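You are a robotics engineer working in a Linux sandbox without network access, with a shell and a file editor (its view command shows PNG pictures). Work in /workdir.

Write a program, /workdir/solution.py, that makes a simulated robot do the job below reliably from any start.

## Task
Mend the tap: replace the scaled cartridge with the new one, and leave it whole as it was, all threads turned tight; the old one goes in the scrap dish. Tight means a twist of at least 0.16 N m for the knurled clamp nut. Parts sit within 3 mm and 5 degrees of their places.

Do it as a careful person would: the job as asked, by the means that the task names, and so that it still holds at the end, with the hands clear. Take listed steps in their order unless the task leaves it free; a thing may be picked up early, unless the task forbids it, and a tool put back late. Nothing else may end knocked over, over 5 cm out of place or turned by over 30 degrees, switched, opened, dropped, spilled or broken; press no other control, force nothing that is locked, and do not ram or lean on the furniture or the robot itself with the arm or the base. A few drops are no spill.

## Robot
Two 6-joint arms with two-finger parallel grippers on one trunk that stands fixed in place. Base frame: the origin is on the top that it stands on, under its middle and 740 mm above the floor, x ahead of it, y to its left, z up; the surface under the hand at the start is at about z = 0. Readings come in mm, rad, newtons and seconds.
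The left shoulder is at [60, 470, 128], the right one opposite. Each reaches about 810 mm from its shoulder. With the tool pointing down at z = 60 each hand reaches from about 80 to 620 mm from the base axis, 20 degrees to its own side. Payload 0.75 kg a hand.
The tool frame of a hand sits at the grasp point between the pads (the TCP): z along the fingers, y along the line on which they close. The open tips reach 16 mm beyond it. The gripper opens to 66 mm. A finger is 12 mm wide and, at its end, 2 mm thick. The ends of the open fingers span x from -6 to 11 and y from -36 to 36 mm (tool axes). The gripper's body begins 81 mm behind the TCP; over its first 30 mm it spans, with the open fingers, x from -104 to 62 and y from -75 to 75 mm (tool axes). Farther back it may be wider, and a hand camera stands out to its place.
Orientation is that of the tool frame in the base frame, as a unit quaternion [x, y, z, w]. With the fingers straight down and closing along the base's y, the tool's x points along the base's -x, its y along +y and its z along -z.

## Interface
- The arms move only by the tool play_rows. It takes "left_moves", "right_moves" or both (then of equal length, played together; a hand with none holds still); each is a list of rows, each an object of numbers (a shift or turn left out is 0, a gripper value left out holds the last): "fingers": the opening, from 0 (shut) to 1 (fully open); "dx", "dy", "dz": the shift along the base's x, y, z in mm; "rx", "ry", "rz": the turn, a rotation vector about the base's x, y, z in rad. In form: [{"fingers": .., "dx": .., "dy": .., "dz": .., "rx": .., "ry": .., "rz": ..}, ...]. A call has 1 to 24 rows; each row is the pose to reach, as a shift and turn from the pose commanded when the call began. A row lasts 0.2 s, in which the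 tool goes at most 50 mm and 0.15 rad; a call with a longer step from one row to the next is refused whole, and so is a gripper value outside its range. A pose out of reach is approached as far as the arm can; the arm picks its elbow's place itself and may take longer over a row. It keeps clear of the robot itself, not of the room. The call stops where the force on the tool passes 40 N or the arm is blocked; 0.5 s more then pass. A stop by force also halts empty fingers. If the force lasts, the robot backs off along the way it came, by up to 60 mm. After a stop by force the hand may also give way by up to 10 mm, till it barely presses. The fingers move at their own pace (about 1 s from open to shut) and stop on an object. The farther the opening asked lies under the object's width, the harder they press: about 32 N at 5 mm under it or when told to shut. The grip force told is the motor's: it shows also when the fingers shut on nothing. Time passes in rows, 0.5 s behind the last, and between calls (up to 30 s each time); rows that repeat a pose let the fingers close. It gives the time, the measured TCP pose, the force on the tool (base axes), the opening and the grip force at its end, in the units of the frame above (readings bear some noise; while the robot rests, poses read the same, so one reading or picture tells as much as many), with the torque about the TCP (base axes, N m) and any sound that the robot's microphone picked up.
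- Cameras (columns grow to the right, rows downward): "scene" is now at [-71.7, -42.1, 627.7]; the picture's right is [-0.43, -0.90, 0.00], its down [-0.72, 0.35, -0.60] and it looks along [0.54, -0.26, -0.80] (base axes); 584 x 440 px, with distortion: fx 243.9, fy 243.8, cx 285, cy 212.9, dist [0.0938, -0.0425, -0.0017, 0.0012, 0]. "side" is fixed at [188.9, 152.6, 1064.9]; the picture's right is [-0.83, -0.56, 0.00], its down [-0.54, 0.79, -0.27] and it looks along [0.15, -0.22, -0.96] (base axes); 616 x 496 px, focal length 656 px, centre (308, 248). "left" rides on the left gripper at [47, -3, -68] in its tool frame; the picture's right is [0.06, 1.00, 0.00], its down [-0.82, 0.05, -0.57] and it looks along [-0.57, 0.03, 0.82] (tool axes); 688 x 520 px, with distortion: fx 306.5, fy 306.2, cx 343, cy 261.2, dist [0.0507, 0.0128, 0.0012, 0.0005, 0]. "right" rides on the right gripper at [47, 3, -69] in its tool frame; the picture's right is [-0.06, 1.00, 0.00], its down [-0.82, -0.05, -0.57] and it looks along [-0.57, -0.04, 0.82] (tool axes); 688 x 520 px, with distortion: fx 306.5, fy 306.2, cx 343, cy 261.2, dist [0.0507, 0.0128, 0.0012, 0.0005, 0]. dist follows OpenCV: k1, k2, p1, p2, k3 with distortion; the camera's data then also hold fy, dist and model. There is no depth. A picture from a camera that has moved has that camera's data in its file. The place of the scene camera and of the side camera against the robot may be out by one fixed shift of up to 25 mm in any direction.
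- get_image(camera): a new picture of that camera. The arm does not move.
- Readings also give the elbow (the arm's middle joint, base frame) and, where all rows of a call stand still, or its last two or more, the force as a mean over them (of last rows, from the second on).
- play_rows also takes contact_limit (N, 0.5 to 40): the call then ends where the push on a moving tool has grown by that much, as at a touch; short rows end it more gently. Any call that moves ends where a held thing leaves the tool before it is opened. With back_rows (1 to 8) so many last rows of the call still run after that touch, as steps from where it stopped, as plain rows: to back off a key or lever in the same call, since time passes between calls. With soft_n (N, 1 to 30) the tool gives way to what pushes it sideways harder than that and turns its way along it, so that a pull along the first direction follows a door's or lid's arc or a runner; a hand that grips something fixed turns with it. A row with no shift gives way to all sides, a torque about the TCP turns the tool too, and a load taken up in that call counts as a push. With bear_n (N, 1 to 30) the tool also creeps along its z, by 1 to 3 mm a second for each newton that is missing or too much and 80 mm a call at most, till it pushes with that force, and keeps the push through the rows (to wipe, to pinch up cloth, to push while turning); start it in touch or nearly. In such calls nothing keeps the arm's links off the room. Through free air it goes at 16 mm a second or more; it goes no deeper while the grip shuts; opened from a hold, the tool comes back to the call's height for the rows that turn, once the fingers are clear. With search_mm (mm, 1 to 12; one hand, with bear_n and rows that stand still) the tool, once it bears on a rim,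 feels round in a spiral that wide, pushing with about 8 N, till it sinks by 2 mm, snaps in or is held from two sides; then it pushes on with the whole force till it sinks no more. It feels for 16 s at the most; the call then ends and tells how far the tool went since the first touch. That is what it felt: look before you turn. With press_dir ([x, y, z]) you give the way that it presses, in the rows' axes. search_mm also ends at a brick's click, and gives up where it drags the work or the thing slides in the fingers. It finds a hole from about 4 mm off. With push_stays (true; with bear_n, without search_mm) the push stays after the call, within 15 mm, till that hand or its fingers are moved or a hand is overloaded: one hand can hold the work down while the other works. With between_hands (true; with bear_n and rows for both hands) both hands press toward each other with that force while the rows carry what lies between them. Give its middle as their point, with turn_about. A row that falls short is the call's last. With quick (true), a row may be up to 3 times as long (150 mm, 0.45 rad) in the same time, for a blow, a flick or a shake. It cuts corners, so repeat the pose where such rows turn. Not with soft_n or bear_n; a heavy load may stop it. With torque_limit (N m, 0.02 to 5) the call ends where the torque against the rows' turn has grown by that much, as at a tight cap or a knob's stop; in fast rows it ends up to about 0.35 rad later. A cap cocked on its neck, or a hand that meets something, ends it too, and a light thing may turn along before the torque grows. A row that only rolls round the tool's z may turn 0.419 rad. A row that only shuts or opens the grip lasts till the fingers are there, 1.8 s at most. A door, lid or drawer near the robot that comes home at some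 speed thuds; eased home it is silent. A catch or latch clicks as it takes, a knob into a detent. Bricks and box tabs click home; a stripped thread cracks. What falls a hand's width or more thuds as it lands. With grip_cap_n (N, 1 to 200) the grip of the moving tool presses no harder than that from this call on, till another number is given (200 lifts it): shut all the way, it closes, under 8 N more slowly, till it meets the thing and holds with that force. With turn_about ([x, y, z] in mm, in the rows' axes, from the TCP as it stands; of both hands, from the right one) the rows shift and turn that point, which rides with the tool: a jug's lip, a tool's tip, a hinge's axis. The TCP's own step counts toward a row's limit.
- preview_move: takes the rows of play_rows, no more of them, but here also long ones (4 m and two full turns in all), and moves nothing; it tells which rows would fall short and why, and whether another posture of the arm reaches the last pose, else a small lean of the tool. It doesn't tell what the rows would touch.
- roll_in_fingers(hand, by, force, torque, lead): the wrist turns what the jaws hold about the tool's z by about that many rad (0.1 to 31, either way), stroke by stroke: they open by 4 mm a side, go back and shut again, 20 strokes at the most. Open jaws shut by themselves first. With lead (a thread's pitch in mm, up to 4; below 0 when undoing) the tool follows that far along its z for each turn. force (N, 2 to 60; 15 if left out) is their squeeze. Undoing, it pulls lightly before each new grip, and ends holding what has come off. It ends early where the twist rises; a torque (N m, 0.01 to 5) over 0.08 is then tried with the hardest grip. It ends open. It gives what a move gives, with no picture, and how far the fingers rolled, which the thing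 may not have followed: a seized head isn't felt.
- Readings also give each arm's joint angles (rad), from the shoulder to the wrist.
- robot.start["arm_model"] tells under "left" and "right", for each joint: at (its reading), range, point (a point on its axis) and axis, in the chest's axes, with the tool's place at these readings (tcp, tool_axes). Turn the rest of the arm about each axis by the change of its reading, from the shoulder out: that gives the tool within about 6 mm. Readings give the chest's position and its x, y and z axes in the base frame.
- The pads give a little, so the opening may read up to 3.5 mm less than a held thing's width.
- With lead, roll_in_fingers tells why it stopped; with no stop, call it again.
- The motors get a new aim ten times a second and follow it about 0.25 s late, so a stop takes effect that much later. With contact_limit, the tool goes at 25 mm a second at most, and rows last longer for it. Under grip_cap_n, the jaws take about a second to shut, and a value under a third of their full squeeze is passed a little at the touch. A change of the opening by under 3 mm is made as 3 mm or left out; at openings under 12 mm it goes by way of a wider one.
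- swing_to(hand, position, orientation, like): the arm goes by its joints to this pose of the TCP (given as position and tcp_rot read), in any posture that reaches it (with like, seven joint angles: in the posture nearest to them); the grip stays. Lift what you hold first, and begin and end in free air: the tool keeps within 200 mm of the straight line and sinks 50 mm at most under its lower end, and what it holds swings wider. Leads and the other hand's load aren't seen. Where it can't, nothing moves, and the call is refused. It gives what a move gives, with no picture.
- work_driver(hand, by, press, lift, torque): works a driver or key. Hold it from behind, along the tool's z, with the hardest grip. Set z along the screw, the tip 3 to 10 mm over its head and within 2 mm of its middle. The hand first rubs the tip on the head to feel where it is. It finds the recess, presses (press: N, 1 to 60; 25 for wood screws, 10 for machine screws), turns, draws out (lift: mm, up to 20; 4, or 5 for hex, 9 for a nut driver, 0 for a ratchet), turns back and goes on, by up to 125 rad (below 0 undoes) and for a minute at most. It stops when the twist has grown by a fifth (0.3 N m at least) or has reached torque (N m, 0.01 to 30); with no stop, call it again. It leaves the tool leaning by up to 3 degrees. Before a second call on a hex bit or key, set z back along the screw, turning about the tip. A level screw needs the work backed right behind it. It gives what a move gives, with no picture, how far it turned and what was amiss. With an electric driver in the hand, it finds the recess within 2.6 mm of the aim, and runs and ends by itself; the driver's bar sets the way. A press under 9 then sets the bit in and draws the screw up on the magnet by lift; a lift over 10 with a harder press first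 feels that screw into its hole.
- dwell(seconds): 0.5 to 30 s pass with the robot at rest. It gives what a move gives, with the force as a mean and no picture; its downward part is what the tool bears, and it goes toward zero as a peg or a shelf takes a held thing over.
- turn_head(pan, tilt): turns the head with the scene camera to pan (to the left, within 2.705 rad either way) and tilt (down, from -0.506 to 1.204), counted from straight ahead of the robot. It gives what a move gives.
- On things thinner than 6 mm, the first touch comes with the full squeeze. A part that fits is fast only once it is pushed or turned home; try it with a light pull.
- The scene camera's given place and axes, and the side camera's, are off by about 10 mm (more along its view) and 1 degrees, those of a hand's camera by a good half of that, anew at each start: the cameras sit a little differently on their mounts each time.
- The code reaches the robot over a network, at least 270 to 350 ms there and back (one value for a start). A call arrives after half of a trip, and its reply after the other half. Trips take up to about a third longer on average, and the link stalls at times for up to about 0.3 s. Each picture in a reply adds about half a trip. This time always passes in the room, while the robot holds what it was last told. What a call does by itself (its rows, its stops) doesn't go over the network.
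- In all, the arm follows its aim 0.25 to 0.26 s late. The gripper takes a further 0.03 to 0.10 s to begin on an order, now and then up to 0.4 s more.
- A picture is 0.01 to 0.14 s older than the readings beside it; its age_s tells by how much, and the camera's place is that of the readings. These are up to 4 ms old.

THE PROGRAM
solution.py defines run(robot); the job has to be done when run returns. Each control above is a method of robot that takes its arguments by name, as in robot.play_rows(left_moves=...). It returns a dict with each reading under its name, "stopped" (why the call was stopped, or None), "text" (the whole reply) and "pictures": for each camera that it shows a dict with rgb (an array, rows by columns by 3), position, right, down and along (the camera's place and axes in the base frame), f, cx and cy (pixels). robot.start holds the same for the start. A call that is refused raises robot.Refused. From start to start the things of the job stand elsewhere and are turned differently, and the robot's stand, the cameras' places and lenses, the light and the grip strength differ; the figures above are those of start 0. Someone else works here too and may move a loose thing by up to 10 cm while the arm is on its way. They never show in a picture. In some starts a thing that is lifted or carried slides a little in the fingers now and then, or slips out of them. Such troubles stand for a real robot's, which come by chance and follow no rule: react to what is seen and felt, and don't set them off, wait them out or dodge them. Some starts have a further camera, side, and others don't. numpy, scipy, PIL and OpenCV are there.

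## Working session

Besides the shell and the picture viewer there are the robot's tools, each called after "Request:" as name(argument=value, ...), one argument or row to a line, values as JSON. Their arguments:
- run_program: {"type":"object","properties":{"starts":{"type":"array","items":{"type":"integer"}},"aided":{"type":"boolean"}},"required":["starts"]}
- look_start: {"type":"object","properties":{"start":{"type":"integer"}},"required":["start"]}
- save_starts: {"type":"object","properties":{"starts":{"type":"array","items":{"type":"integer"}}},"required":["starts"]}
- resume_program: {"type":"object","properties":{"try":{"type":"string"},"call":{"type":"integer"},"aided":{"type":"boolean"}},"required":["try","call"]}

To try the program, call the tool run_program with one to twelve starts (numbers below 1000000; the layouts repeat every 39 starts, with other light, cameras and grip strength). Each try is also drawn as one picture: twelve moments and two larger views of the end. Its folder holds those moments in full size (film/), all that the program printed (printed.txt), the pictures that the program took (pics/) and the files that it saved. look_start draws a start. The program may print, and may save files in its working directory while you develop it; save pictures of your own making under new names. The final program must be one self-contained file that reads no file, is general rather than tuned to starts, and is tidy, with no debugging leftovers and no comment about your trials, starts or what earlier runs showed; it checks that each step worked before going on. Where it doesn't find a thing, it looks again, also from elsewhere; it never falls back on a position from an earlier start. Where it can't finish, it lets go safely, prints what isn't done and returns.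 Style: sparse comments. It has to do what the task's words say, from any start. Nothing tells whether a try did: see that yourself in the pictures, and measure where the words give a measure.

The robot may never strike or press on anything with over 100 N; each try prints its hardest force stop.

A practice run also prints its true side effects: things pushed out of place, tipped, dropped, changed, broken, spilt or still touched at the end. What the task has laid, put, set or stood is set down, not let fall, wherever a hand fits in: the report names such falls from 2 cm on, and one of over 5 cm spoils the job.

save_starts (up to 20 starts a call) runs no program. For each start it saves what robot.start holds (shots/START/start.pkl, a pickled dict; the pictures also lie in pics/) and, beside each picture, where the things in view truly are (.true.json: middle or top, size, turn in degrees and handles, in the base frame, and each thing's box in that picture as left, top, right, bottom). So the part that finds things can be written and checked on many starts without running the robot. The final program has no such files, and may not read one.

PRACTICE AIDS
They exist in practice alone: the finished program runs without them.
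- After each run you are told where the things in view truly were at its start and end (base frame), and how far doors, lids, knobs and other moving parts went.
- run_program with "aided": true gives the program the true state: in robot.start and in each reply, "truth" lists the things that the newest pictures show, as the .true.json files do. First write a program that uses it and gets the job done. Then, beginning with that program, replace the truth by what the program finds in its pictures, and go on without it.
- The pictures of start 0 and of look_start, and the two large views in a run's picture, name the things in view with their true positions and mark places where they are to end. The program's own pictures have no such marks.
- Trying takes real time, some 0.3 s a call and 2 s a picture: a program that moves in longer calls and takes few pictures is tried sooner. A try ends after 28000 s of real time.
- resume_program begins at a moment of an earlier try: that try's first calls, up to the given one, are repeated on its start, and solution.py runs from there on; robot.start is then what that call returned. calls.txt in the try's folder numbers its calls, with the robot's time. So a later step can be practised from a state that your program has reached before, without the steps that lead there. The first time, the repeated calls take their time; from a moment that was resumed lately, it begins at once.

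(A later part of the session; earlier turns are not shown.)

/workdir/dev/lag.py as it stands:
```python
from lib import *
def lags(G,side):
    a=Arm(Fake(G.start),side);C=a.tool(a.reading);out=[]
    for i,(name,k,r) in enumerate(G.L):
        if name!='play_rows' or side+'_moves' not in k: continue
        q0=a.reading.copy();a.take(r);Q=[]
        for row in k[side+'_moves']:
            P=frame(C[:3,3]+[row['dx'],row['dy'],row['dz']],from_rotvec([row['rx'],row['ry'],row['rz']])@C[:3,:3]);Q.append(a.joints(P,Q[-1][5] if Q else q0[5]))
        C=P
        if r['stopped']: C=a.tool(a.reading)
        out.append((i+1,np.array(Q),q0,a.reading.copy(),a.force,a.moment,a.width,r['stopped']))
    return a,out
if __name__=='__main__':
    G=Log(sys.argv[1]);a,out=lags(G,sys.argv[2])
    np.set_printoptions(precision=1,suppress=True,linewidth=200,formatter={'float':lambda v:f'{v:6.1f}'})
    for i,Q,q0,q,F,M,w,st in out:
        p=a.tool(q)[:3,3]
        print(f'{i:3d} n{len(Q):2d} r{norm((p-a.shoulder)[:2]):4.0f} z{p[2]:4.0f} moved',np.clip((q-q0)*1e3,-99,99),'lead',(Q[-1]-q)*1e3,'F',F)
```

```bash
cd /workdir && cat src/c_parts.py src/d_plan.py
```

```text
class Part:
    """A round part. Its frame lies in the middle of its underside."""

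    def __init__(self, name, solid, circles, seat, tip, entries, squeeze=20.0, handle=()):
        self.name, self.seat, self.tip, self.entries, self.squeeze = name, seat, tip, entries, squeeze
        self.solid, self.circles = np.array(solid, float), circles
        self.radius, self.height = self.solid[:, 0].max(), self.solid[:, 2].max()
        self.handle = np.array(handle, float).reshape(-1, 4)
        self.posts = np.vstack([[(0, 0, r, top) for r, _, top in solid], self.handle])
        self.on_tap, self.pose = True, None

    def hides(self, points, eye, margin=-0.15):
        ray = eye - points
        hidden = np.zeros(len(points), bool)
        nearest = -(points[:, :2] * ray[:, :2]).sum(1) / ((ray[:, :2]**2).sum(1) + 1e-9)
        for radius, bottom, top in self.solid:
            ends = np.sort((np.array([[bottom + 0.2], [top - 0.2]]) - points[:, 2]) / (ray[:, 2] + 1e-9), 0)
            t = np.clip(nearest, np.maximum(ends[0], 0), ends[1])
            hidden |= (ends[1] > 0) & (norm(points[:, :2] + t[:, None] * ray[:, :2]) < radius + margin)
        return hidden

    def outline(self, pose, eye):
        """Points and directions of the edges that show from eye."""
        eye = (eye - pose[:3, 3]) @ pose[:3, :3]
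        points, along = [], []
        for radius, z in self.circles:
            axes = turn(2, np.linspace(0, 2 * np.pi, int(12 + 2 * radius), endpoint=False))
            points.append(radius * axes[..., 0] + z * UP)
            along.append(axes[..., 1])
        for radius, bottom, top in self.solid:
            if norm(eye[:2]) > 1.05 * radius and top - bottom > 5:
                z = np.linspace(bottom + 1.5, top - 1.5, int((top - bottom) / 4))
                for side in (-1, 1):
                    out = turn(2, heading(eye) + side * np.arccos(radius / norm(eye[:2])))[:, 0]
                    points.append(radius * out + z[:, None] * UP)
                    along.append(np.tile(UP, (len(z), 1)))
        points, along = np.vstack(points), np.vstack(along)
        shown = ~self.hides(points, eye)
        return apply(pose, points[shown]), along[shown] @ pose[:3, :3].T

    def match(self, picture, pose, moves, pivot, others=()):
        """Scores the outline after each move (a shift and a turn about the pivot)."""
        eye = picture.camera[:3, 3]
        points, along = self.outline(pose, eye)
        uv, normal = picture.normals(points, unit(np.cross(along, points - eye)), along, picture.camera)
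        shown = in_sight(points, picture, others)
        points, normal = points[shown], normal[shown]
        uv = picture.project(points + moves[:, None, :3] + np.cross(moves[:, None, 3:], points - pivot))
        apart = np.sort(np.abs(((uv - uv[len(uv) // 2]) * normal).sum(-1)).max(1, initial=0))
        across = normal * np.clip(0.6 * apart[min(len(apart) - 1, 4)], 1.0, 4.0)
        contrast = norm(sample(picture.root, uv + across) - sample(picture.root, uv - across))
        shown = picture.shows(uv)
        return (shown * contrast / (contrast + 1.0)).sum(1) / np.maximum(shown.sum(1), 0.5 * len(points) + 1)

    def fit(self, picture, pose, ways, pivot=None, first=9, others=()):
        """Searches along the ways (each the largest move), finer and finer. Returns the pose and its score."""
        ways, count = np.array(ways, float), first
        pivot = pose[:3, 3] if pivot is None else pivot
        while True:
            moves = grid(*[np.linspace(-1, 1, count)] * len(ways)).reshape(-1, len(ways)) @ ways
            scores = self.match(picture, pose, moves, pivot, others)
            move = moves[scores.argmax()]
            pose = frame(pivot + move[:3], from_rotvec(move[3:])) @ frame(-pivot) @ pose
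            pivot = pivot + move[:3]
            ways, count = ways * 2.4 / (count - 1), 5
            if np.abs(ways[:, :3]).max() < 0.08:
                return pose, scores.max()


def make_cartridge(name):
    return Part(name, [(15, 0, 36), (9.7, 36, 51), (4.8, 51, 74)],
                [(15, 0), (15, 36), (9.7, 36), (9.7, 51), (4.8, 51), (4.8, 74)], 98, 21, [116])


def make_parts():
    """The parts from the top of the tap down."""
    handle = [(x, 0, 13, 38) for x in (36, 52, 68, 84)]
    return [Part("lever", [(24, 0, 20), (21, 20, 26)], [(24, 0), (24, 20), (21, 26)], 160, 3, [172], 32.0, handle),
            Part("shroud", [(26, 0, 62)], [(26, 0), (26, 62), (8, 62)], 98, 28, [157, 145, 110]),
            Part("limiter ring", [(15, 0, 8)], [(15, 0), (15, 8), (5.4, 8)], 149, 1.5, [172]),
            Part("clamp nut", [(23, 0, 41)], [(23, 0), (23, 41), (10.5, 41)], 104, 14, [142, 116]),
            Part("thrust collar", [(15, 0, 8)], [(15, 0), (15, 8), (10.5, 8)], 134, 1.5, [172, 149]),
            make_cartridge("old cartridge")]


# Things stand in the way as posts: x, y, radius, top.
COLUMN = [(0, 0, 27, 116)]
PLATE_AND_SPOUT = [(x, y, 42, 23) for x in (-25, 20, 65) for y in (-30, 30)] + [(x, 0, 17, 100) for x in range(45, 110, 15)]
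POLE = [(0, 0, 60, 700)]
DISH_RADIUS, DISH_FLOOR, DISH_TOP = 72.0, 12.0, 31.0
PAD = np.array([3.5, 0.0, TIP])


def placed(pose, posts):
    posts = np.array(posts, float).reshape(-1, 4)
    return np.c_[apply(pose, posts[:, :3] * (1, 1, 0))[:, :2], posts[:, 2], posts[:, 3] + pose[2, 3]]


def hand_points(opening):
    """Points on the fingers, the camera and the gripper's body, in the tool frame."""
    fingers = [(x, side * (opening / 2 + out), TIP - back)
               for back in (0, 15, 30, 50, 70) for x in (-1 - 0.36 * back, 9 + 0.35 * back)
               for out in (0.1 * back, 3 + 0.5 * back) for side in (-1, 1)]
    camera = [(x, y, -58) for x in (35, 66) for y in (-24, 0, 24)]
    body = [(x, y, -81) for x in np.linspace(-104, 62, 5) for y in np.linspace(-75, 75, 5)]
    return np.array(fingers + camera + body, float)


def load_points(part, in_hand):
    """Points on the underside and the handle of a held part, in the tool frame."""
    rim = part.radius * turn(2, np.arange(8) * np.pi / 4)[..., 0]
    handle = [(x + r, y, top - 15) for x, _, r, top in part.handle for y in (-r, r)]
    return apply(in_hand, np.vstack([rim, [(0, 0, 0)], np.reshape(handle, (-1, 3))]))


def clearance(arm, q, points, posts, board):
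    """Least distance of hand and forearm from the posts and from what stands round the board."""
    elbow, wrist, tool = arm.links(q)
    limb = [wrist + (tool[..., :3, 3] - wrist) * t for t in (0.2, 0.45)] + [wrist + (elbow - wrist) * t for t in np.linspace(0, 1, 8)]
    p = np.concatenate([apply(tool, points), np.stack(limb, -2)], -2).astype(np.float32)
    thick = np.r_[np.zeros(len(points)), np.full(len(limb), 42.0)]
    least = np.full(p.shape[:-1], np.inf)
    for x, y, radius, top in posts:
        least = np.minimum(least, np.maximum(np.hypot(p[..., 0] - x, p[..., 1] - y) - radius, p[..., 2] - top))
    local = apply(np.linalg.inv(board), p)
    behind = 0.87 * (BOARD_HALF[0] + 15 + 0.55 * local[..., 2] - local[..., 0])
    beside = np.maximum(BOARD_HALF[1] + 25 - np.abs(local[..., 1]), local[..., 2] - 120)
    beside = np.where(thick > 0, np.inf, beside)
    return (np.minimum(least, np.minimum(behind, beside)) - thick).min(-1)


def grasp_pose(part, pose, yaw, tilt):
    """The tool's pose that holds a part, for any arrays of part poses, yaws and tilts."""
    axes = downward(yaw, tilt)
    return frame(pose[..., :3, 3] + UP * (part.tip + 5 * np.abs(np.sin(tilt))[..., None]) - axes @ PAD, axes)


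def within_reach(arm, pose):
    """The pose, drawn toward the shoulder as far as needed."""
    wrist = pose[:3, 3] - arm.hand * pose[:3, 2] - arm.shoulder
    most = np.sqrt(max((arm.upper + arm.fore - 9)**2 - wrist[2]**2, 1e4))
    return shifted(pose, -unit(wrist * (1, 1, 0)) * max(0.0, norm(wrist[:2]) - most))


def route(arm, goal, points, posts, board):
    """Joint rows to a pose: the lowest way that keeps clear, or else the clearest."""
    start, end = arm.q, arm.joints(goal)
    wanted = min(18.0, clearance(arm, np.array([start, end]), points, posts, board).min() - 2.5)
    top, best = max(arm.pose[2, 3], goal[2, 3]), (-np.inf, None)
    for height, lift_start, lift_end in [(top, 0, 0), (top, 1, 1)] + [
            (top + more, *lifts) for more in (25, 60, 110, 170, 240) for lifts in ((0, 1), (1, 0), (1, 1))]:
        stops = [start]
        for pose, q, lifted in ((arm.pose, start, lift_start), (goal, end, lift_end)):
            if lifted and height > pose[2, 3] + 3:
                for rise in np.linspace(0, height - pose[2, 3], 4)[1:][::1 if q is start else -1]:
                    stops.append(arm.joints(within_reach(arm, shifted(pose, rise * UP)), q[5]))
        rows = arm.sweep(*stops, end)
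        dense = np.concatenate([np.linspace(a, b, 4)[1:] for a, b in zip([start] + rows, rows)])
        room = clearance(arm, dense, points, posts, board).min()
        if room >= wanted:
            return rows
        best = max(best, (room, rows), key=lambda found: found[0])
    if best[0] < min(wanted, 3.0):
        raise Trouble("no clear way for the " + arm.side + " hand")
    return best[1]
```

```bash
cd /workdir && cat src/e_job.py dev/wrap.py dev/lib.py
```

```text
TILTS = np.radians([0, 4, 8, 12, 16, 21, 27])
ALONG_X, ALONG_Y, ALONG_Z = np.eye(6)[:3]


class Job:
    def __init__(self, robot):
        self.robot = robot
        self.arms = [Arm(robot, side) for side in ("left", "right")]
        self.survey = Survey()
        self.body = Part("tap", [(26, PLATE_TOP, 98), (20, 98, 116)], [], 0, 0, [])
        self.parts = make_parts()
        self.lever, self.shroud, self.ring, self.nut, self.collar, self.old = self.parts
        self.new = make_cartridge("new cartridge")
        self.new.on_tap = False
        self.parts.append(self.new)
        self.dish = None
        self.facing_known = False
        self.arm = self.held = self.in_hand = None

    # What stands where

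    def seat(self, part, height=None):
        return self.survey.tap @ flat(0, 0, 0, part.seat if height is None else height)

    def where(self, part):
        if part is self.held:
            return self.arm.pose @ self.in_hand
        return self.seat(part) if part.on_tap else part.pose

    def standing(self, without=None):
        things = [(part, self.where(part)) for part in self.parts if part is not without]
        return [(self.body, self.survey.tap)] + [(part, pose) for part, pose in things if pose is not None]

    def stack_top(self, without=None):
        return max([116] + [p.seat + p.height for p in self.parts if p.on_tap and p is not without])

    def posts(self, without=None, column=True):
        posts = [POLE, placed(self.survey.tap, PLATE_AND_SPOUT)]
        if not self.facing_known:
            posts.append(placed(flat(*self.survey.x[Survey.PLATE]), [(0, 0, 125, 200)]))
        if self.dish is not None:
            posts.append([(*self.dish, DISH_RADIUS, DISH_TOP)])
        for part, pose in self.standing(without):
            if part is not self.held and (column or not part.on_tap):
                posts.append(placed(pose, part.posts))
        return np.vstack(posts)

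    # Looking

    def picture(self, arm=None):
        camera = arm.side if arm else "scene"
        return Picture(self.robot.get_image(camera=camera)["pictures"][camera], arm)

    def take_in(self, picture, things=("board", "plate"), search=False):
        """Updates the survey; if the tap is in view but not where it was, it is sought."""
        survey = self.survey
        before = survey.x.copy(), survey.cov.copy()
        blockers = self.standing() if self.facing_known else ()
        if not search:
            agree, shown = survey.update(picture, things, None, blockers)["plate"]
            dbg("   look", agree, shown, survey.tap[:2, 3], survey.x[survey.SWAY] * 1e3)
            if shown < 25 or agree > 0.45 * shown:
                return shown >= 25
            survey.x, survey.cov = before[0].copy(), before[1].copy()
            survey.doubt_tap(60)
        score, guess = survey.search_plate(picture)
        agree, shown = survey.update(picture, things, {"plate": guess})["plate"]
        dbg("   search", round(score, 2), agree, shown, survey.tap[:2, 3], guess)
        if agree >= 35:
            return True
        survey.x, survey.cov = before
        survey.place(picture)
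        return False

    def look(self):
        self.survey.doubt_tap(1.0)
        picture = self.picture(self.arm)
        self.take_in(picture)
        return picture

    def overview(self):
        for arm in self.arms:
            self.go_home(arm)
        self.robot.turn_head(pan=0.0, tilt=0.95)
        picture, survey = self.picture(), self.survey
        survey.place(picture)
        board = picture.find_rectangle(BOARD_HALF, BOARD_TOP, True, np.radians(np.arange(-30, 31, 2)))[1]
        plate = survey.search_plate(picture)[1]
        survey.x[Survey.BOARD], survey.x[Survey.PLATE] = board, plate
        agree, _ = survey.update(picture, guess={"board": board, "plate": plate})["plate"]
        if agree < 35:
            raise Trouble("the tap was not found")
        return picture

    def viewpoints(self, arm, count):
        """Poses that show the tap's plate in postures as different as can be."""
        rng = np.random.default_rng(1)
        centre = np.r_[self.survey.x[Survey.PLATE][:2], PLATE_TOP]
        outward = heading(centre - arm.shoulder)
        lean, n = outward + rng.normal(0, 0.7, 1500), 1500
        axes = turn(2, lean) @ turn(1, -rng.uniform(0, 0.6, n)) @ downward(outward - lean + rng.uniform(-1.9, 1.9, n))
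        sight = unit(np.c_[rng.uniform(-0.3, -0.1, n), rng.uniform(-0.2, 0.2, n), np.ones(n)])
        poses = frame(centre - (axes @ (sight * rng.uniform(240, 370, (n, 1)) + arm.given_mount[:3, 3])[..., None])[..., 0], axes)
        q = arm.joints(poses)
        room = clearance(arm, q, hand_points(FULL_OPEN), self.posts(), self.survey.board)
        good = np.flatnonzero((arm.spare(q) > 0.2) & (room > 35) & (poses[:, 2, 3] > 120))
        if len(good) < count:
            raise Trouble("the " + arm.side + " hand can't get a view of the tap")
        chosen = [good[np.argmax(np.minimum(room[good], 75) - 30 * np.abs(q[good, 5]))]]
        while len(chosen) < count:
            apart = norm((q[good, None] - q[chosen]) * (2, 1.5, 1, 1.5, 1.5, 0.6)).min(1)
            chosen.append(good[apart.argmax()])
        return poses[chosen[:1] + sorted(chosen[1:], key=lambda i: q[i, 5])]

    def calibrate(self):
        """Looks at tap and board from many sides, to learn where the hands truly are."""
        pictures, everything = [self.overview()], ("board", "plate", "fingers")
        for arm in sorted(self.arms, key=lambda a: -norm(a.shoulder - self.survey.tap[:3, 3])):
            self.use(arm)
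            seen = 0
            for pose in self.viewpoints(arm, 8):
                self.travel(pose)
                picture = self.picture(arm)
                if self.take_in(picture, everything, search=seen < 2):
                    pictures.append(picture)
                    seen += 1
                if seen == 3 and not self.facing_known:
                    self.find_facing(pictures[-3:])
            if seen < 5:
                raise Trouble("the " + arm.side + " hand's camera did not find the tap")
        self.survey.cov = np.diag(Survey.DOUBT**2)
        for picture in pictures:
            self.take_in(picture, everything if picture.arm else everything[:2])
        dbg("calib", np.degrees(self.survey.x[:6]), self.survey.x[6:9], np.degrees(self.survey.x[12:18]), self.survey.x[18:21])
        self.find_loose(pictures)

    def find_facing(self, pictures):
        """The plate looks the same from both ends; the column stands nearer to one."""
        scores = []
        for _ in range(2):
            self.survey.x[Survey.PLATE][2] += np.pi
            for picture in pictures:
                self.survey.place(picture)
            scores.append(sum(part.fit(picture, self.seat(part), [3 * ALONG_X, 3 * ALONG_Y], first=5)[1]
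                              for picture in pictures for part in (self.lever, self.shroud)))
        dbg("facing", scores)
        self.survey.x[Survey.PLATE][2] += np.pi * (scores[0] > scores[1])
        self.facing_known = True

    def find_loose(self, pictures):
        shift = self.survey.tap[:2, 3] - REC.truth["chrome shroud"]["centre"][:2]
        self.dish = REC.truth["scrap dish"]["centre"][:2] + shift
        self.new.pose = flat(*(REC.truth["new cartridge"]["centre"][:2] + shift), 0, BOARD_TOP)

    def look_in_hand(self, picture):
        """Measures how the held part sits between the fingers."""
        tool, part = self.arm.pose, self.held
        ways = [np.r_[4 * tool[:3, 0], 0, 0, 0], np.r_[5 * tool[:3, 2], 0, 0, 0], np.r_[0, 0, 0, 0.09 * tool[:3, 1]],
                np.r_[1.2 * tool[:3, 1], 0, 0, 0]]
        pose, score = part.fit(picture, tool @ self.in_hand, ways, apply(tool, [PAD])[0], 7)
        change = np.linalg.inv(tool) @ pose @ np.linalg.inv(self.in_hand)
        dbg("   in hand", part.name, round(score, 2), apply(change, [PAD])[0] - PAD, np.degrees(to_rotvec(change[:3, :3])))
        return score

    # Moving

    def go_home(self, arm):
        home = frame(arm.shoulder + (240, 0, 200), downward(0.0))
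        if arm is self.arm:
            self.travel(home)
        elif norm(arm.pose[:3, 3] - home[:3, 3]) > 30:
            arm.follow(arm.sweep(arm.q, arm.joints(home)))

    def use(self, arm):
        if self.arm not in (arm, None):
            self.go_home(self.arm)
        self.arm = arm

    def travel(self, pose):
        arm = self.arm
        points = hand_points(arm.width)
        if self.held:
            points = np.vstack([points, load_points(self.held, self.in_hand)])
        stopped = arm.follow(route(arm, pose, points, self.posts(), self.survey.board))
        if stopped:
            raise Trouble("the " + arm.side + " arm was stopped: " + stopped)

    def slide(self, pose, step=10.0, **options):
        stopped = self.arm.follow(self.arm.line(pose, step), **options)
        dbg("   slide miss", (self.arm.pose - pose)[:3, 3], np.degrees(to_rotvec(self.arm.pose[:3, :3] @ pose[:3, :3].T)), "F", self.arm.force, stopped or "")
        return stopped

    def lift_needed(self, part, on_tap):
        """How far above its grasp the hand must be to pass over the place, empty and loaded."""
        if on_tap:
            top = self.stack_top(part)
            return max(top, part.seat + part.height) + 10 - part.seat - part.tip, top + 10 - part.seat
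        return max(part.height + 12 - part.tip, 35.0), 35.0

    def opening(self, part):
        return min(FULL_OPEN, 2 * part.radius + 18)

    def workable(self, arm, part, poses, on_tap, yaw, tilt):
        """Whether the hand has reach and room to grip the part at these poses, and to rise from there."""
        grasp = grasp_pose(part, poses, yaw, tilt)
        q = arm.joints(np.stack([grasp, shifted(grasp, max(self.lift_needed(part, on_tap)) * UP)]))
        good = (arm.spare(q) > 0.1).all(0)
        posts, points = self.posts(part, column=not on_tap), hand_points(self.opening(part))
        good[good] = (clearance(arm, q[:, good], points, posts, self.survey.board) > 12).all(0)
        if len(part.handle):
            fingers = apply(np.linalg.inv(poses) @ grasp, points[points[:, 2] > -30])
            good &= (norm(fingers[..., None, :2] - part.handle[:, :2]) - part.handle[:, 2]).min((-1, -2)) > 5
        return good

    def plan(self, part, targets, costs, onto_tap=False, arms=None):
        """The cheapest hand, grasp and target with which a part can be carried."""
        source, best = self.where(part), None
        for arm in arms or self.arms:
            outward = heading(source[:3, 3] - arm.shoulder)
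            swing, tilt = grid(np.radians(np.arange(-150, 151, 15)), TILTS).reshape(-1, 2).T
            good = self.workable(arm, part, source, part.on_tap, outward + swing, tilt)
            yaw, tilt = outward + swing[good], tilt[good]
            cost = 250 * tilt + 14 * swing[good]**2 + 15 * (arm is not self.arm)
            total = cost[:, None] + costs + 0.2 * np.maximum(norm(targets[:, :3, 3] - arm.shoulder) - 480, 0)
            order = np.argsort(total, axis=None)
            for batch in np.array_split(order, len(order) // 400 + 1):
                i, j = np.unravel_index(batch, total.shape)
                spin = heading(targets[j, :3, 0]) - heading(source[:3, 0])
                good = self.workable(arm, part, targets[j], onto_tap, yaw[i] + spin, tilt[i])
                if good.any():
                    i, j = i[good][0], j[good][0]
                    if best is None or total[i, j] < best[0]:
                        best = total[i, j], arm, yaw[i], tilt[i], targets[j]
                    break
        return best and best[1:]

    def free_spots(self, part):
        """Places on the board where a part can stand, and what speaks against each."""
        local = grid(*[np.arange(-half + 40, half - 39, 15.0) for half in BOARD_HALF], [BOARD_TOP]).reshape(-1, 3)
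        spots = frame(apply(self.survey.board, local), turn(2, heading(self.where(part)[:3, 0])))
        own, posts = apply(spots, part.posts[:, :3] * (1, 1, 0))[..., :2], self.posts(part)
        gap = (norm(own[:, :, None] - posts[:, :2]) - posts[:, 2] - part.posts[:, 2, None]).min((1, 2))
        costs = 0.1 * norm(spots[:, :2, 3] - self.survey.tap[:2, 3]) + 1.5 * np.maximum(65 - gap, 0)
        if self.new.pose is not None and part is not self.new:
            costs += 1.5 * np.maximum(130 - norm(own - self.new.pose[:2, 3]).min(1), 0)
        return spots[gap > 22], costs[gap > 22]

    # Handling

    def take(self, part, arm, yaw, tilt):
        self.use(arm)
        empty, loaded = self.lift_needed(part, part.on_tap)
        self.travel(shifted(grasp_pose(part, self.where(part), yaw, tilt), empty * UP))
        arm.grip(self.opening(part))
        picture = self.look()
        pose, score = part.fit(picture, self.where(part), [7 * ALONG_X, 7 * ALONG_Y], others=self.standing(part))
        dbg("  found", part.name, round(score, 2), (pose - self.where(part))[:3, 3])
        if not part.on_tap:
            part.pose = pose
        grasp = grasp_pose(part, self.where(part), yaw, tilt)
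        arm.settle(shifted(grasp, empty * UP), across=1.5, height=4)
        self.slide(grasp)
        dbg("   settle", arm.settle(grasp, PAD, across=0.8, height=0.7), (arm.pose - grasp)[:3, 3])
        self.look()
        arm.grip(0, part.squeeze)
        dbg("   grip", arm.width, arm.squeeze, (arm.pose - grasp)[:3, 3])
        self.in_hand = np.linalg.inv(arm.pose) @ self.where(part)
        self.in_hand[1, 3] = 0
        self.held, part.on_tap, part.pose = part, False, None
        self.slide(shifted(arm.pose, loaded * UP), 7.0)
        self.look_in_hand(self.look())

    def holding_at(self, pose):
        return pose @ np.linalg.inv(self.in_hand)

    def let_go(self):
        arm, part = self.arm, self.held
        arm.relax()
        arm.grip(self.opening(part))
        self.held = None
        self.slide(shifted(arm.pose, self.lift_needed(part, part.on_tap)[0] * UP))

    def set_down(self, spot):
        arm, part = self.arm, self.held
        self.travel(self.holding_at(shifted(spot, 35 * UP)))
        self.look_in_hand(self.look())
        self.slide(self.holding_at(shifted(spot, 5 * UP)))
        self.slide(self.holding_at(shifted(spot, -3 * UP)), 2.0, free=False)
        pose = self.where(part)
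        part.pose = flat(*pose[:2, 3], heading(pose[:3, 0]), spot[2, 3])
        self.let_go()
        pose, score = part.fit(self.look(), part.pose, [7 * ALONG_X, 7 * ALONG_Y])
        dbg("  stands", part.name, round(score, 2), (pose - part.pose)[:3, 3], pose[:2, 3])
        part.pose = pose

    def park(self, part):
        arm, yaw, tilt, spot = self.plan(part, *self.free_spots(part))
        dbg(" plan", part.name, arm.side, np.degrees([yaw, tilt]), spot[:3, 3])
        self.take(part, arm, yaw, tilt)
        self.set_down(spot)

    def steps(self):
        return [("find the tap", self.calibrate)] + [
            ("take off the " + part.name, lambda part=part: self.park(part)) for part in self.parts[:3]]


def run(robot):
    job = Job(robot)
    for name, step in job.steps():
        step()


import pickle as _pk, time as _tm, traceback as _tb, os as _os, io as _io
class _Rec:
    def __init__(s, robot):
        s._r = robot; s.start = robot.start; s.Refused = robot.Refused; s.log = []; s.t = robot.start.get('t', 0); s.npic = 0; s.truth = {}; s.n0 = 0; s.job = None; s.pics = []
        s._tr(robot.start)
    def _tr(s, r):
        for t in r.get('truth', []):
            if 'centre' in t: s.truth[t['name']] = t
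    def __getattr__(s, name):
        def f(**k):
            r = getattr(s._r, name)(**k); s._tr(r); s.t = r.get('t', s.t)
            d = dict(r)
            if r.get('pictures'):
                s.npic += 1
                d['pictures'] = {c: {a: (cv2.imencode('.png', b)[1] if a == 'rgb' else b) for a, b in p.items()} for c, p in r['pictures'].items()}
                d['state'] = _dumps(s.job)
            s.log.append((name, k, d))
            return r
        return f
def _dumps(o):
    class P(_pk.Pickler):
        def persistent_id(s, x):
            if isinstance(x, _Rec): return 'REC'
            if isinstance(x, Picture): return 'NONE'
            if isinstance(x, type) and globals().get(x.__name__) is x and x.__name__ in ('Job', 'Arm', 'Survey', 'Part'): return x.__name__
    b = _io.BytesIO(); P(b).dump(o); return b.getvalue()
def _loads(b):
    class U(_pk.Unpickler):
        def persistent_load(s, x): return None if x == 'NONE' else globals().get(x)
    return U(_io.BytesIO(b)).load()
def dbg(*a):
    print(f'{REC.n0 + len(REC.log):4d} p{REC.npic:<3d}', *[np.round(x, 2) if isinstance(x, (float, np.floating)) else x for x in a])
def tru(*names):
    for n in names:
        t = REC.truth.get(n)
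        if t: dbg('    T', n, t['centre'], t['yaw'], t['tilt'], t['foot_top_z'])
_steps = Job.steps
def _wrapped(job):
    REC.job = job
    def mk(i, name, step):
        def f():
            dbg('==', i, name, 't', round(REC.t), 'real', round(_tm.time() - T0))
            open(f'ck{i:02d}.pkl', 'wb').write(_dumps((job, REC.n0 + len(REC.log), i, REC.truth)))
            return step()
        return f
    return [(name, mk(i, name, step)) for i, (name, step) in enumerate(_steps(job))][FIRST:LAST]
Job.steps = _wrapped
_run = run
FIRST, LAST = 0, None
def run(robot):
    np.set_printoptions(precision=2, suppress=True, linewidth=200)
    global REC, T0, FIRST
    REC = _Rec(robot); T0 = _tm.time()
    if robot.start.get('t', 0) > 0 and RESUME:
        job, REC.n0, FIRST, REC.truth = _loads(open(RESUME, 'rb').read())
        fresh = {p.name: p for p in make_parts() + [make_cartridge('new cartridge')]}
        for p in job.parts:
            for k, v in fresh[p.name].__dict__.items():
                if k not in ('on_tap', 'pose') and (k not in p.__dict__ or k in STATIC): setattr(p, k, v)
        def init(s, robot):
            s.__dict__.update(job.__dict__)
        Job.__init__ = init
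    try: _run(REC)
    except Exception: print(_tb.format_exc())
    print('real', round(_tm.time() - T0), 'cpu', round(_tm.process_time()), 'calls', len(REC.log), 'pics', REC.npic, 't', round(REC.t))
    _pk.dump((robot.start, REC.log), open('log.pkl', 'wb'))
STATIC = ('seat', 'tip', 'entries', 'squeeze', 'solid', 'circles', 'radius', 'height', 'handle', 'posts')
import sys,glob,pickle,json,time
_src=''.join(open(f).read() for f in sorted(glob.glob('/workdir/src/*.py')))
exec(compile(_src,'/workdir/dev/all.py','exec')); open('/workdir/dev/all.py','w').write(_src)
np.set_printoptions(precision=2,suppress=True,linewidth=200)
class Fake:
    def __init__(s,start): s.start=start
def draw(pic,uvs,name=None,scale=1):
    im=np.clip(pic.rgb,0,255).astype(np.uint8)[...,::-1].copy()
    im[pic.free<.5,0]=110
    im=cv2.resize(im,None,fx=scale,fy=scale,interpolation=cv2.INTER_CUBIC)
    for uv,c in uvs:
        for u in np.clip(uv.reshape(-1,2),-9,5000): cv2.circle(im,tuple((((u+.5)*scale-.5)*8).astype(int).tolist()),6,c,-1,cv2.LINE_AA,3)
    if name: cv2.imwrite(name,im)
    return im
def tile(ims,cols,name='/workdir/dev/m.png',scale=1):
    H=max(i.shape[0] for i in ims);W=max(i.shape[1] for i in ims)
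    ims=[cv2.copyMakeBorder(i,0,H-i.shape[0],0,W-i.shape[1],0) for i in ims]
    while len(ims)%cols: ims.append(ims[0]*0)
    cv2.imwrite(name,cv2.resize(np.vstack([np.hstack(ims[i:i+cols]) for i in range(0,len(ims),cols)]),None,fx=scale,fy=scale,interpolation=cv2.INTER_AREA))
def shots_truth(n):
    T={}
    for f in glob.glob(f'/workdir/shots/{n}/pics/*.true.json'):
        d=json.load(open(f)); d=d if isinstance(d,list) else d.get('things',d.get('truth'))
        for t in d:
            if 'centre' in t: T[t['name']]=t
    return T
def dbg(*a):
    if VERBOSE: print(*a)
VERBOSE=False
def truejob(n):
    st=pickle.load(open(f'/workdir/shots/{n}/start.pkl','rb'));T=shots_truth(n)
    j=Job(Fake(st));S=j.survey
    yaw=np.radians(T['chrome shroud']['yaw']+180);S.x[S.PLATE]=*(np.array(T['chrome shroud']['centre'][:2])+20*np.array([np.cos(yaw),np.sin(yaw)])),yaw
    b=T.get('green work board',dict(centre=[335,-40],yaw=-92));S.x[S.BOARD]=*b['centre'][:2],np.radians(b['yaw']+90)
    j.dish=np.array(T['scrap dish']['centre'][:2]);j.new.pose=flat(*T['new cartridge']['centre'][:2],0,8)
    return j
import io
def loads(b):
    class U(pickle.Unpickler):
        def persistent_load(s,x): return None if x in('NONE','REC') else globals().get(x)
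    j=U(io.BytesIO(b)).load()
    job=j[0] if isinstance(j,tuple) else j
    fresh={p.name:p for p in make_parts()+[make_cartridge('new cartridge')]}
    for p in job.parts:
        for k,v in fresh[p.name].__dict__.items():
            if k not in('on_tap','pose') and (k not in p.__dict__ or k in('seat','tip','entries','squeeze','solid','circles','radius','height','handle','posts')): setattr(p,k,v)
    return j
class Log:
    def __init__(s,run):
        s.start,s.L=pickle.load(open(glob.glob(f'/workdir/runs/{run}*/log.pkl')[0],'rb'))
        s.idx=[None]+[i for i,l in enumerate(s.L) if l[0]=='get_image']; s.n=len(s.idx)-1
    def get(s,k,job=None):
        name,a,r=s.L[s.idx[k]];j=loads(r['state']);cam=a['camera'];sh=dict(r['pictures'][cam]);sh['rgb']=cv2.imdecode(sh['rgb'],1)
        arm={a.side:a for a in j.arms}.get(cam);p=Picture(sh,arm);p.truth={t['name']:t for t in r.get('truth',[]) if 'centre' in t}
        j.survey.place(p)
        return j,p
def overlay(j,p,scale=1,parts=True):
    S=j.survey;cams=S.place(p);U=[]
    m,_=S.marks(p,('board','plate'),3,j.standing())
    for t in('board','plate'):
        U.append((p.project(S.outline(p,t,cams[t])[0],cams[t]),(0,0,255)));U.append((m[t][1],(0,255,255)))
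    if parts:
        for part,pose in j.standing()[1:]:
            pts=part.outline(pose,p.camera[:3,3])[0];pts=pts[in_sight(pts,p,j.standing(part))]
            if len(pts): U.append((p.project(pts),(255,0,255)))
    return draw(p,U,scale=scale)
```

```bash
cd /workdir && cat dev/lag2.py dev/x1.py; cat runs/012_start1/printed.txt | tail -60
```

```text
from lag import *
from scipy.optimize import least_squares
def jac(a,q):
    T=a.tool(q);N=a.tool(q+1e-5*np.eye(6))
    return np.c_[(N[:,:3,3]-T[:3,3])/1000,to_rotvec(N[:,:3,:3]@T[:3,:3].T)]/1e-5
def feats(a,q):
    def h(q):
        e,w,t=a.links(q);return np.stack([e[...,2],w[...,2],t[...,2,3]-w[...,2],t[...,2,0]*100],-1)/1000
    return (h(q+1e-5*np.eye(6))-h(q))/1e-5
def ana(run,side,show=True):
    G=Log(run);a,out=lags(G,side)
    k=[i for i,o in enumerate(out) if o[-1]];out=out[:k[0]] if k else out
    q=np.array([o[3] for o in out]);C=a.tool(np.array([o[1][-1] for o in out]))
    tau=np.array([jac(a,o[3])@np.r_[o[4],o[5]] for o in out]);Gf=np.array([feats(a,o[3]) for o in out])
    def lead(v): return a.joints(frame(C[:,:3,3]+v[:3],C[:,:3,:3]@from_rotvec(v[3:6]/100)),q[:,5])-q
    def res(v): return ((lead(v)+(tau-Gf@v[12:16])*v[6:12]/1000)*1e3).ravel()
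    r=least_squares(res,np.r_[np.zeros(6),np.full(6,5.),np.zeros(4)],loss='soft_l1');v=r.x
    print(run,side,'init',v[:6],'mrad/Nm',v[6:12],'grav',v[12:16],'rms',r.fun.reshape(-1,6).std(0))
    if show:
        np.set_printoptions(precision=1,suppress=True,linewidth=200,formatter={'float':lambda v:f'{v:6.1f}'})
        for o,l,t in zip(out,lead(v),tau):
            p=a.tool(o[3])[:3,3];print(f'{o[0]:3d} r{norm((p-a.shoulder)[:2]):4.0f} z{p[2]:4.0f} moved',np.clip((o[3]-o[2])*1e3,-99,99),'lead',l*1e3,'tau*10',-t*10)
    return a,out,lead(v),tau
if __name__=='__main__':
    for r,s in(('011_start0','right'),('011_start0','left'),('011_start22','right'),('011_start10','left'),('012','right')): ana(r,s,False)
    ana('012','left')

def _run(robot):
    job=Job(robot);REC.job=job
    for b in job.arms: job.go_home(b)
    a=job.arms[0]
    P=frame((330,100,300),downward(-0.9));a.follow(a.sweep(a.q,a.joints(P)))
    def mv(d,n=1,rest=1,tag=''):
        q0=a.q;p0=a.pose
        rows=[dict(dx=d[0]*t,dy=d[1]*t,dz=d[2]*t) for t in list(np.arange(1,n+1)/n)+[1]*rest]
        r=robot.play_rows(left_moves=rows);a.take(r)
        print(tag,np.array(d),'p',a.pose[:3,3]-P[:3,3],'dq',((a.q-q0)*1e3).round(1),'F',a.force,a.moment)
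    for i in range(4): mv((0,0,-40.),5,2,'A');mv((0,0,40.),5,2,'A')
    for i in range(2): mv((0,0,-40.),1,0,'B');mv((0,0,40.),1,0,'B')
    for i in range(2): mv((0,0,-40.),20,2,'C');mv((0,0,40.),20,2,'C')
    mv((0,0,-20.),4)
    for i in range(14): mv((0,0,-1.),1,1,'z')
    t=np.array([.81,.59,0]);r=np.array([.59,-.81,0])
    for s in (1,-1):
        for i in range(10): mv(s*.5*t,1,1,'t')
    for s in (1,-1):
        for i in range(12): mv(s*.5*r,1,1,'r')
  42 p17     search 0.63 38 100 [318.62  94.61] [330.   109.     7.22]
  42 p17     look 7 70 [318.91  94.18] [-0.83 -0.33 -0.48 -0.63 -0.37 -0.1 ]
  42 p17     search 0.55 53 70 [328.48  87.08] [342.   109.     7.21]
  42 p17     look 30 57 [328.74  87.29] [-0.17  0.26  0.62 -0.38  0.9  -0.37]
  42 p17  calib [ 0.1  -0.18  0.41  0.42 -3.06  3.24] [2.01 2.07 1.56] [-0.77 -0.42  0.44  1.08 -1.74 -0.54] [ 1.3  -7.38  0.38]
  42 p17  == 1 take off the lever t 100 real 118
  42 p17   plan lever left [-99.93   0.  ] [248.69 259.68   8.  ]
  46 p18     look 24 35 [329.01  87.82] [-0.31  0.25  0.21 -0.44  0.17  0.12]
  46 p18    found lever 0.47 [2.16 1.79 0.  ]
  48 p18     slide miss [-0.68  0.16  0.12] [-0.21 -0.29  0.12] F [  9.04 -13.16   2.73] 
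  48 p18     settle 0.62 [-0.68  0.16  0.12]
  49 p19     look 18 31 [329.29  88.17] [ 0.01  0.16  0.21 -0.04  0.23  0.1 ]
  50 p19     grip 46.9 32.2 [0.49 0.61 0.26]
  51 p19     slide miss [-1.12 -0.08  2.23] [-0.06  0.08  0.04] F [-7.    9.85 -5.44] 
  52 p20     look 19 34 [326.37  88.86] [-0.19  0.28 -0.   -0.19 -0.19  0.01]
  52 p20     in hand lever 0.47 [-0.62 -0.59  3.24] [0.   0.86 0.  ]
  54 p21     look 20 33 [325.96  88.  ] [-0.71  0.44  0.18 -0.22  0.    0.33]
  54 p21     in hand lever 0.45 [-0.62 -0.25  3.63] [-0.    1.26  0.  ]
  55 p21     slide miss [-2.98  0.09  0.71] [-0.2   0.15  0.31] F [ 0.68 -0.6   3.22] 
  56 p21     slide miss [-0.37  0.53  2.45] [-0.07 -0.08 -0.27] F [-2.07  0.64 12.7 ] 
  59 p21     slide miss [1.05 0.97 0.77] [-0.21  0.01 -0.17] F [ 0.77 -0.53 -6.17] 
  60 p22     look 19 35 [326.25  87.2 ] [-0.94  0.45  0.12 -0.18 -0.02  0.52]
  60 p22    stands lever 0.43 [ 0.61 -0.09  0.  ] [248.97 260.09]
  60 p22  == 2 take off the shroud t 138 real 172
  60 p22   plan shroud left [-55.19   0.  ] [428.55 273.32   8.  ]
  63 p23     look 37 46 [325.6   88.16] [-0.09 -0.01  0.2  -0.11  0.42  0.09]
  63 p23    found shroud 0.61 [0.4  0.38 0.  ]
  66 p23     slide miss [-1.47  1.13  5.44] [-0.21 -0.24 -0.18] F [ 0.61 -1.04  3.76] 
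  72 p23     settle 0.55 [-0.43 -0.25 -0.62]
  73 p24     look 31 42 [325.56  88.21] [-0.31  0.    0.02 -0.31  0.13  0.05]
  74 p24     grip 51.0 18.8 [ 0.17 -0.01 -0.56]
  75 p24     slide miss [ 0.62  0.12 -2.06] [ 0.01 -0.14  0.2 ] F [-7.16 10.3  -5.52] 
  76 p25     look 36 47 [325.48  88.45] [-0.04 -0.29 -0.33 -0.08 -0.24 -0.03]
  76 p25     in hand shroud 0.63 [-1.37  0.29  2.15] [ 0.    0.44 -0.  ]
  78 p26     look 7 13 [325.46  87.33] [-0.46 -0.51 -0.63 -0.35 -0.36 -0.  ]
  78 p26     in hand shroud 0.59 [-1.44  0.42  2.33] [0.   0.38 0.  ]
  79 p26     slide miss [-1.81  0.28  0.82] [-0.18  0.24 -0.12] F [ 1.18 -0.42  3.14] 
  80 p26     slide miss [-1.03 -0.66  3.82] [ 0.21 -0.31 -0.1 ] F [-2.91  2.18 11.86] 
  83 p26     slide miss [ 1.3   0.54 -4.2 ] [0.48 0.08 0.06] F [ 1.56 -0.55 -5.09] 
  84 p27     look 11 18 [325.11  86.96] [-0.56 -0.66 -0.78  0.12 -0.46  0.3 ]
  84 p27    stands shroud 0.49 [ 0.72 -0.41  0.  ] [428.48 272.42]
  84 p27  == 3 take off the limiter ring t 181 real 232
  84 p27   plan limiter ring left [-55.32   0.  ] [246.54 -40.71   8.  ]
  87 p28     look 40 50 [325.51  88.18] [-0.07 -0.09 -0.   -0.17  0.19  0.1 ]
  87 p28    found limiter ring 0.58 [ 2.02 -0.35  0.  ]
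  89 p28     slide miss [-0.76  2.37  0.05] [0.17 0.04 0.12] F [  8.62 -12.83   2.47] 
  95 p28     settle 0.73 [0.68 0.25 1.58]
  96 p29     look 36 48 [325.44  88.23] [-0.56  0.19  0.15 -0.48  0.19  0.16]
  97 p29     grip 27.9 18.4 [ 2.02 -0.23  3.46]
  98 p29     slide miss [ 0.83 -0.99  2.95] [-0.24 -0.41 -0.08] F [-6.7   9.91 -4.99] 
  99 p30     look 39 50 [325.52  88.15] [-0.24  0.18  0.21 -0.09  0.19  0.19]
  99 p30     in hand limiter ring 0.64 [-1.87  0.17  0.28] [-0.    3.24 -0.  ]
 101 p31     look 3 18 [325.55  88.  ] [0.   0.94 0.83 0.1  0.5  0.15]
 101 p31     in hand limiter ring 0.66 [-2.15  0.06  0.62] [-0.    2.78  0.  ]
 102 p31     slide miss [ 2.48  1.71 -0.32] [-0.14  0.08  0.29] F [-0.03 -0.89  3.15] 
 103 p31     slide miss [-0.45  0.07  2.97] [-0.02 -0.22 -0.03] F [ 1.9  -3.92  8.19] 
 106 p31     slide miss [-0.11 -0.18 -7.44] [0.97 0.05 0.02] F [ 1.51 -3.05 -5.71] 
 107 p32     look 3 17 [325.65  87.87] [-0.22  0.81  0.7  -0.04  0.42  0.15]
 107 p32    stands limiter ring 0.71 [ 1.06 -1.05  0.  ] [247.23 -41.69]
real 290 cpu 15 calls 107 pics 32 t 221
```

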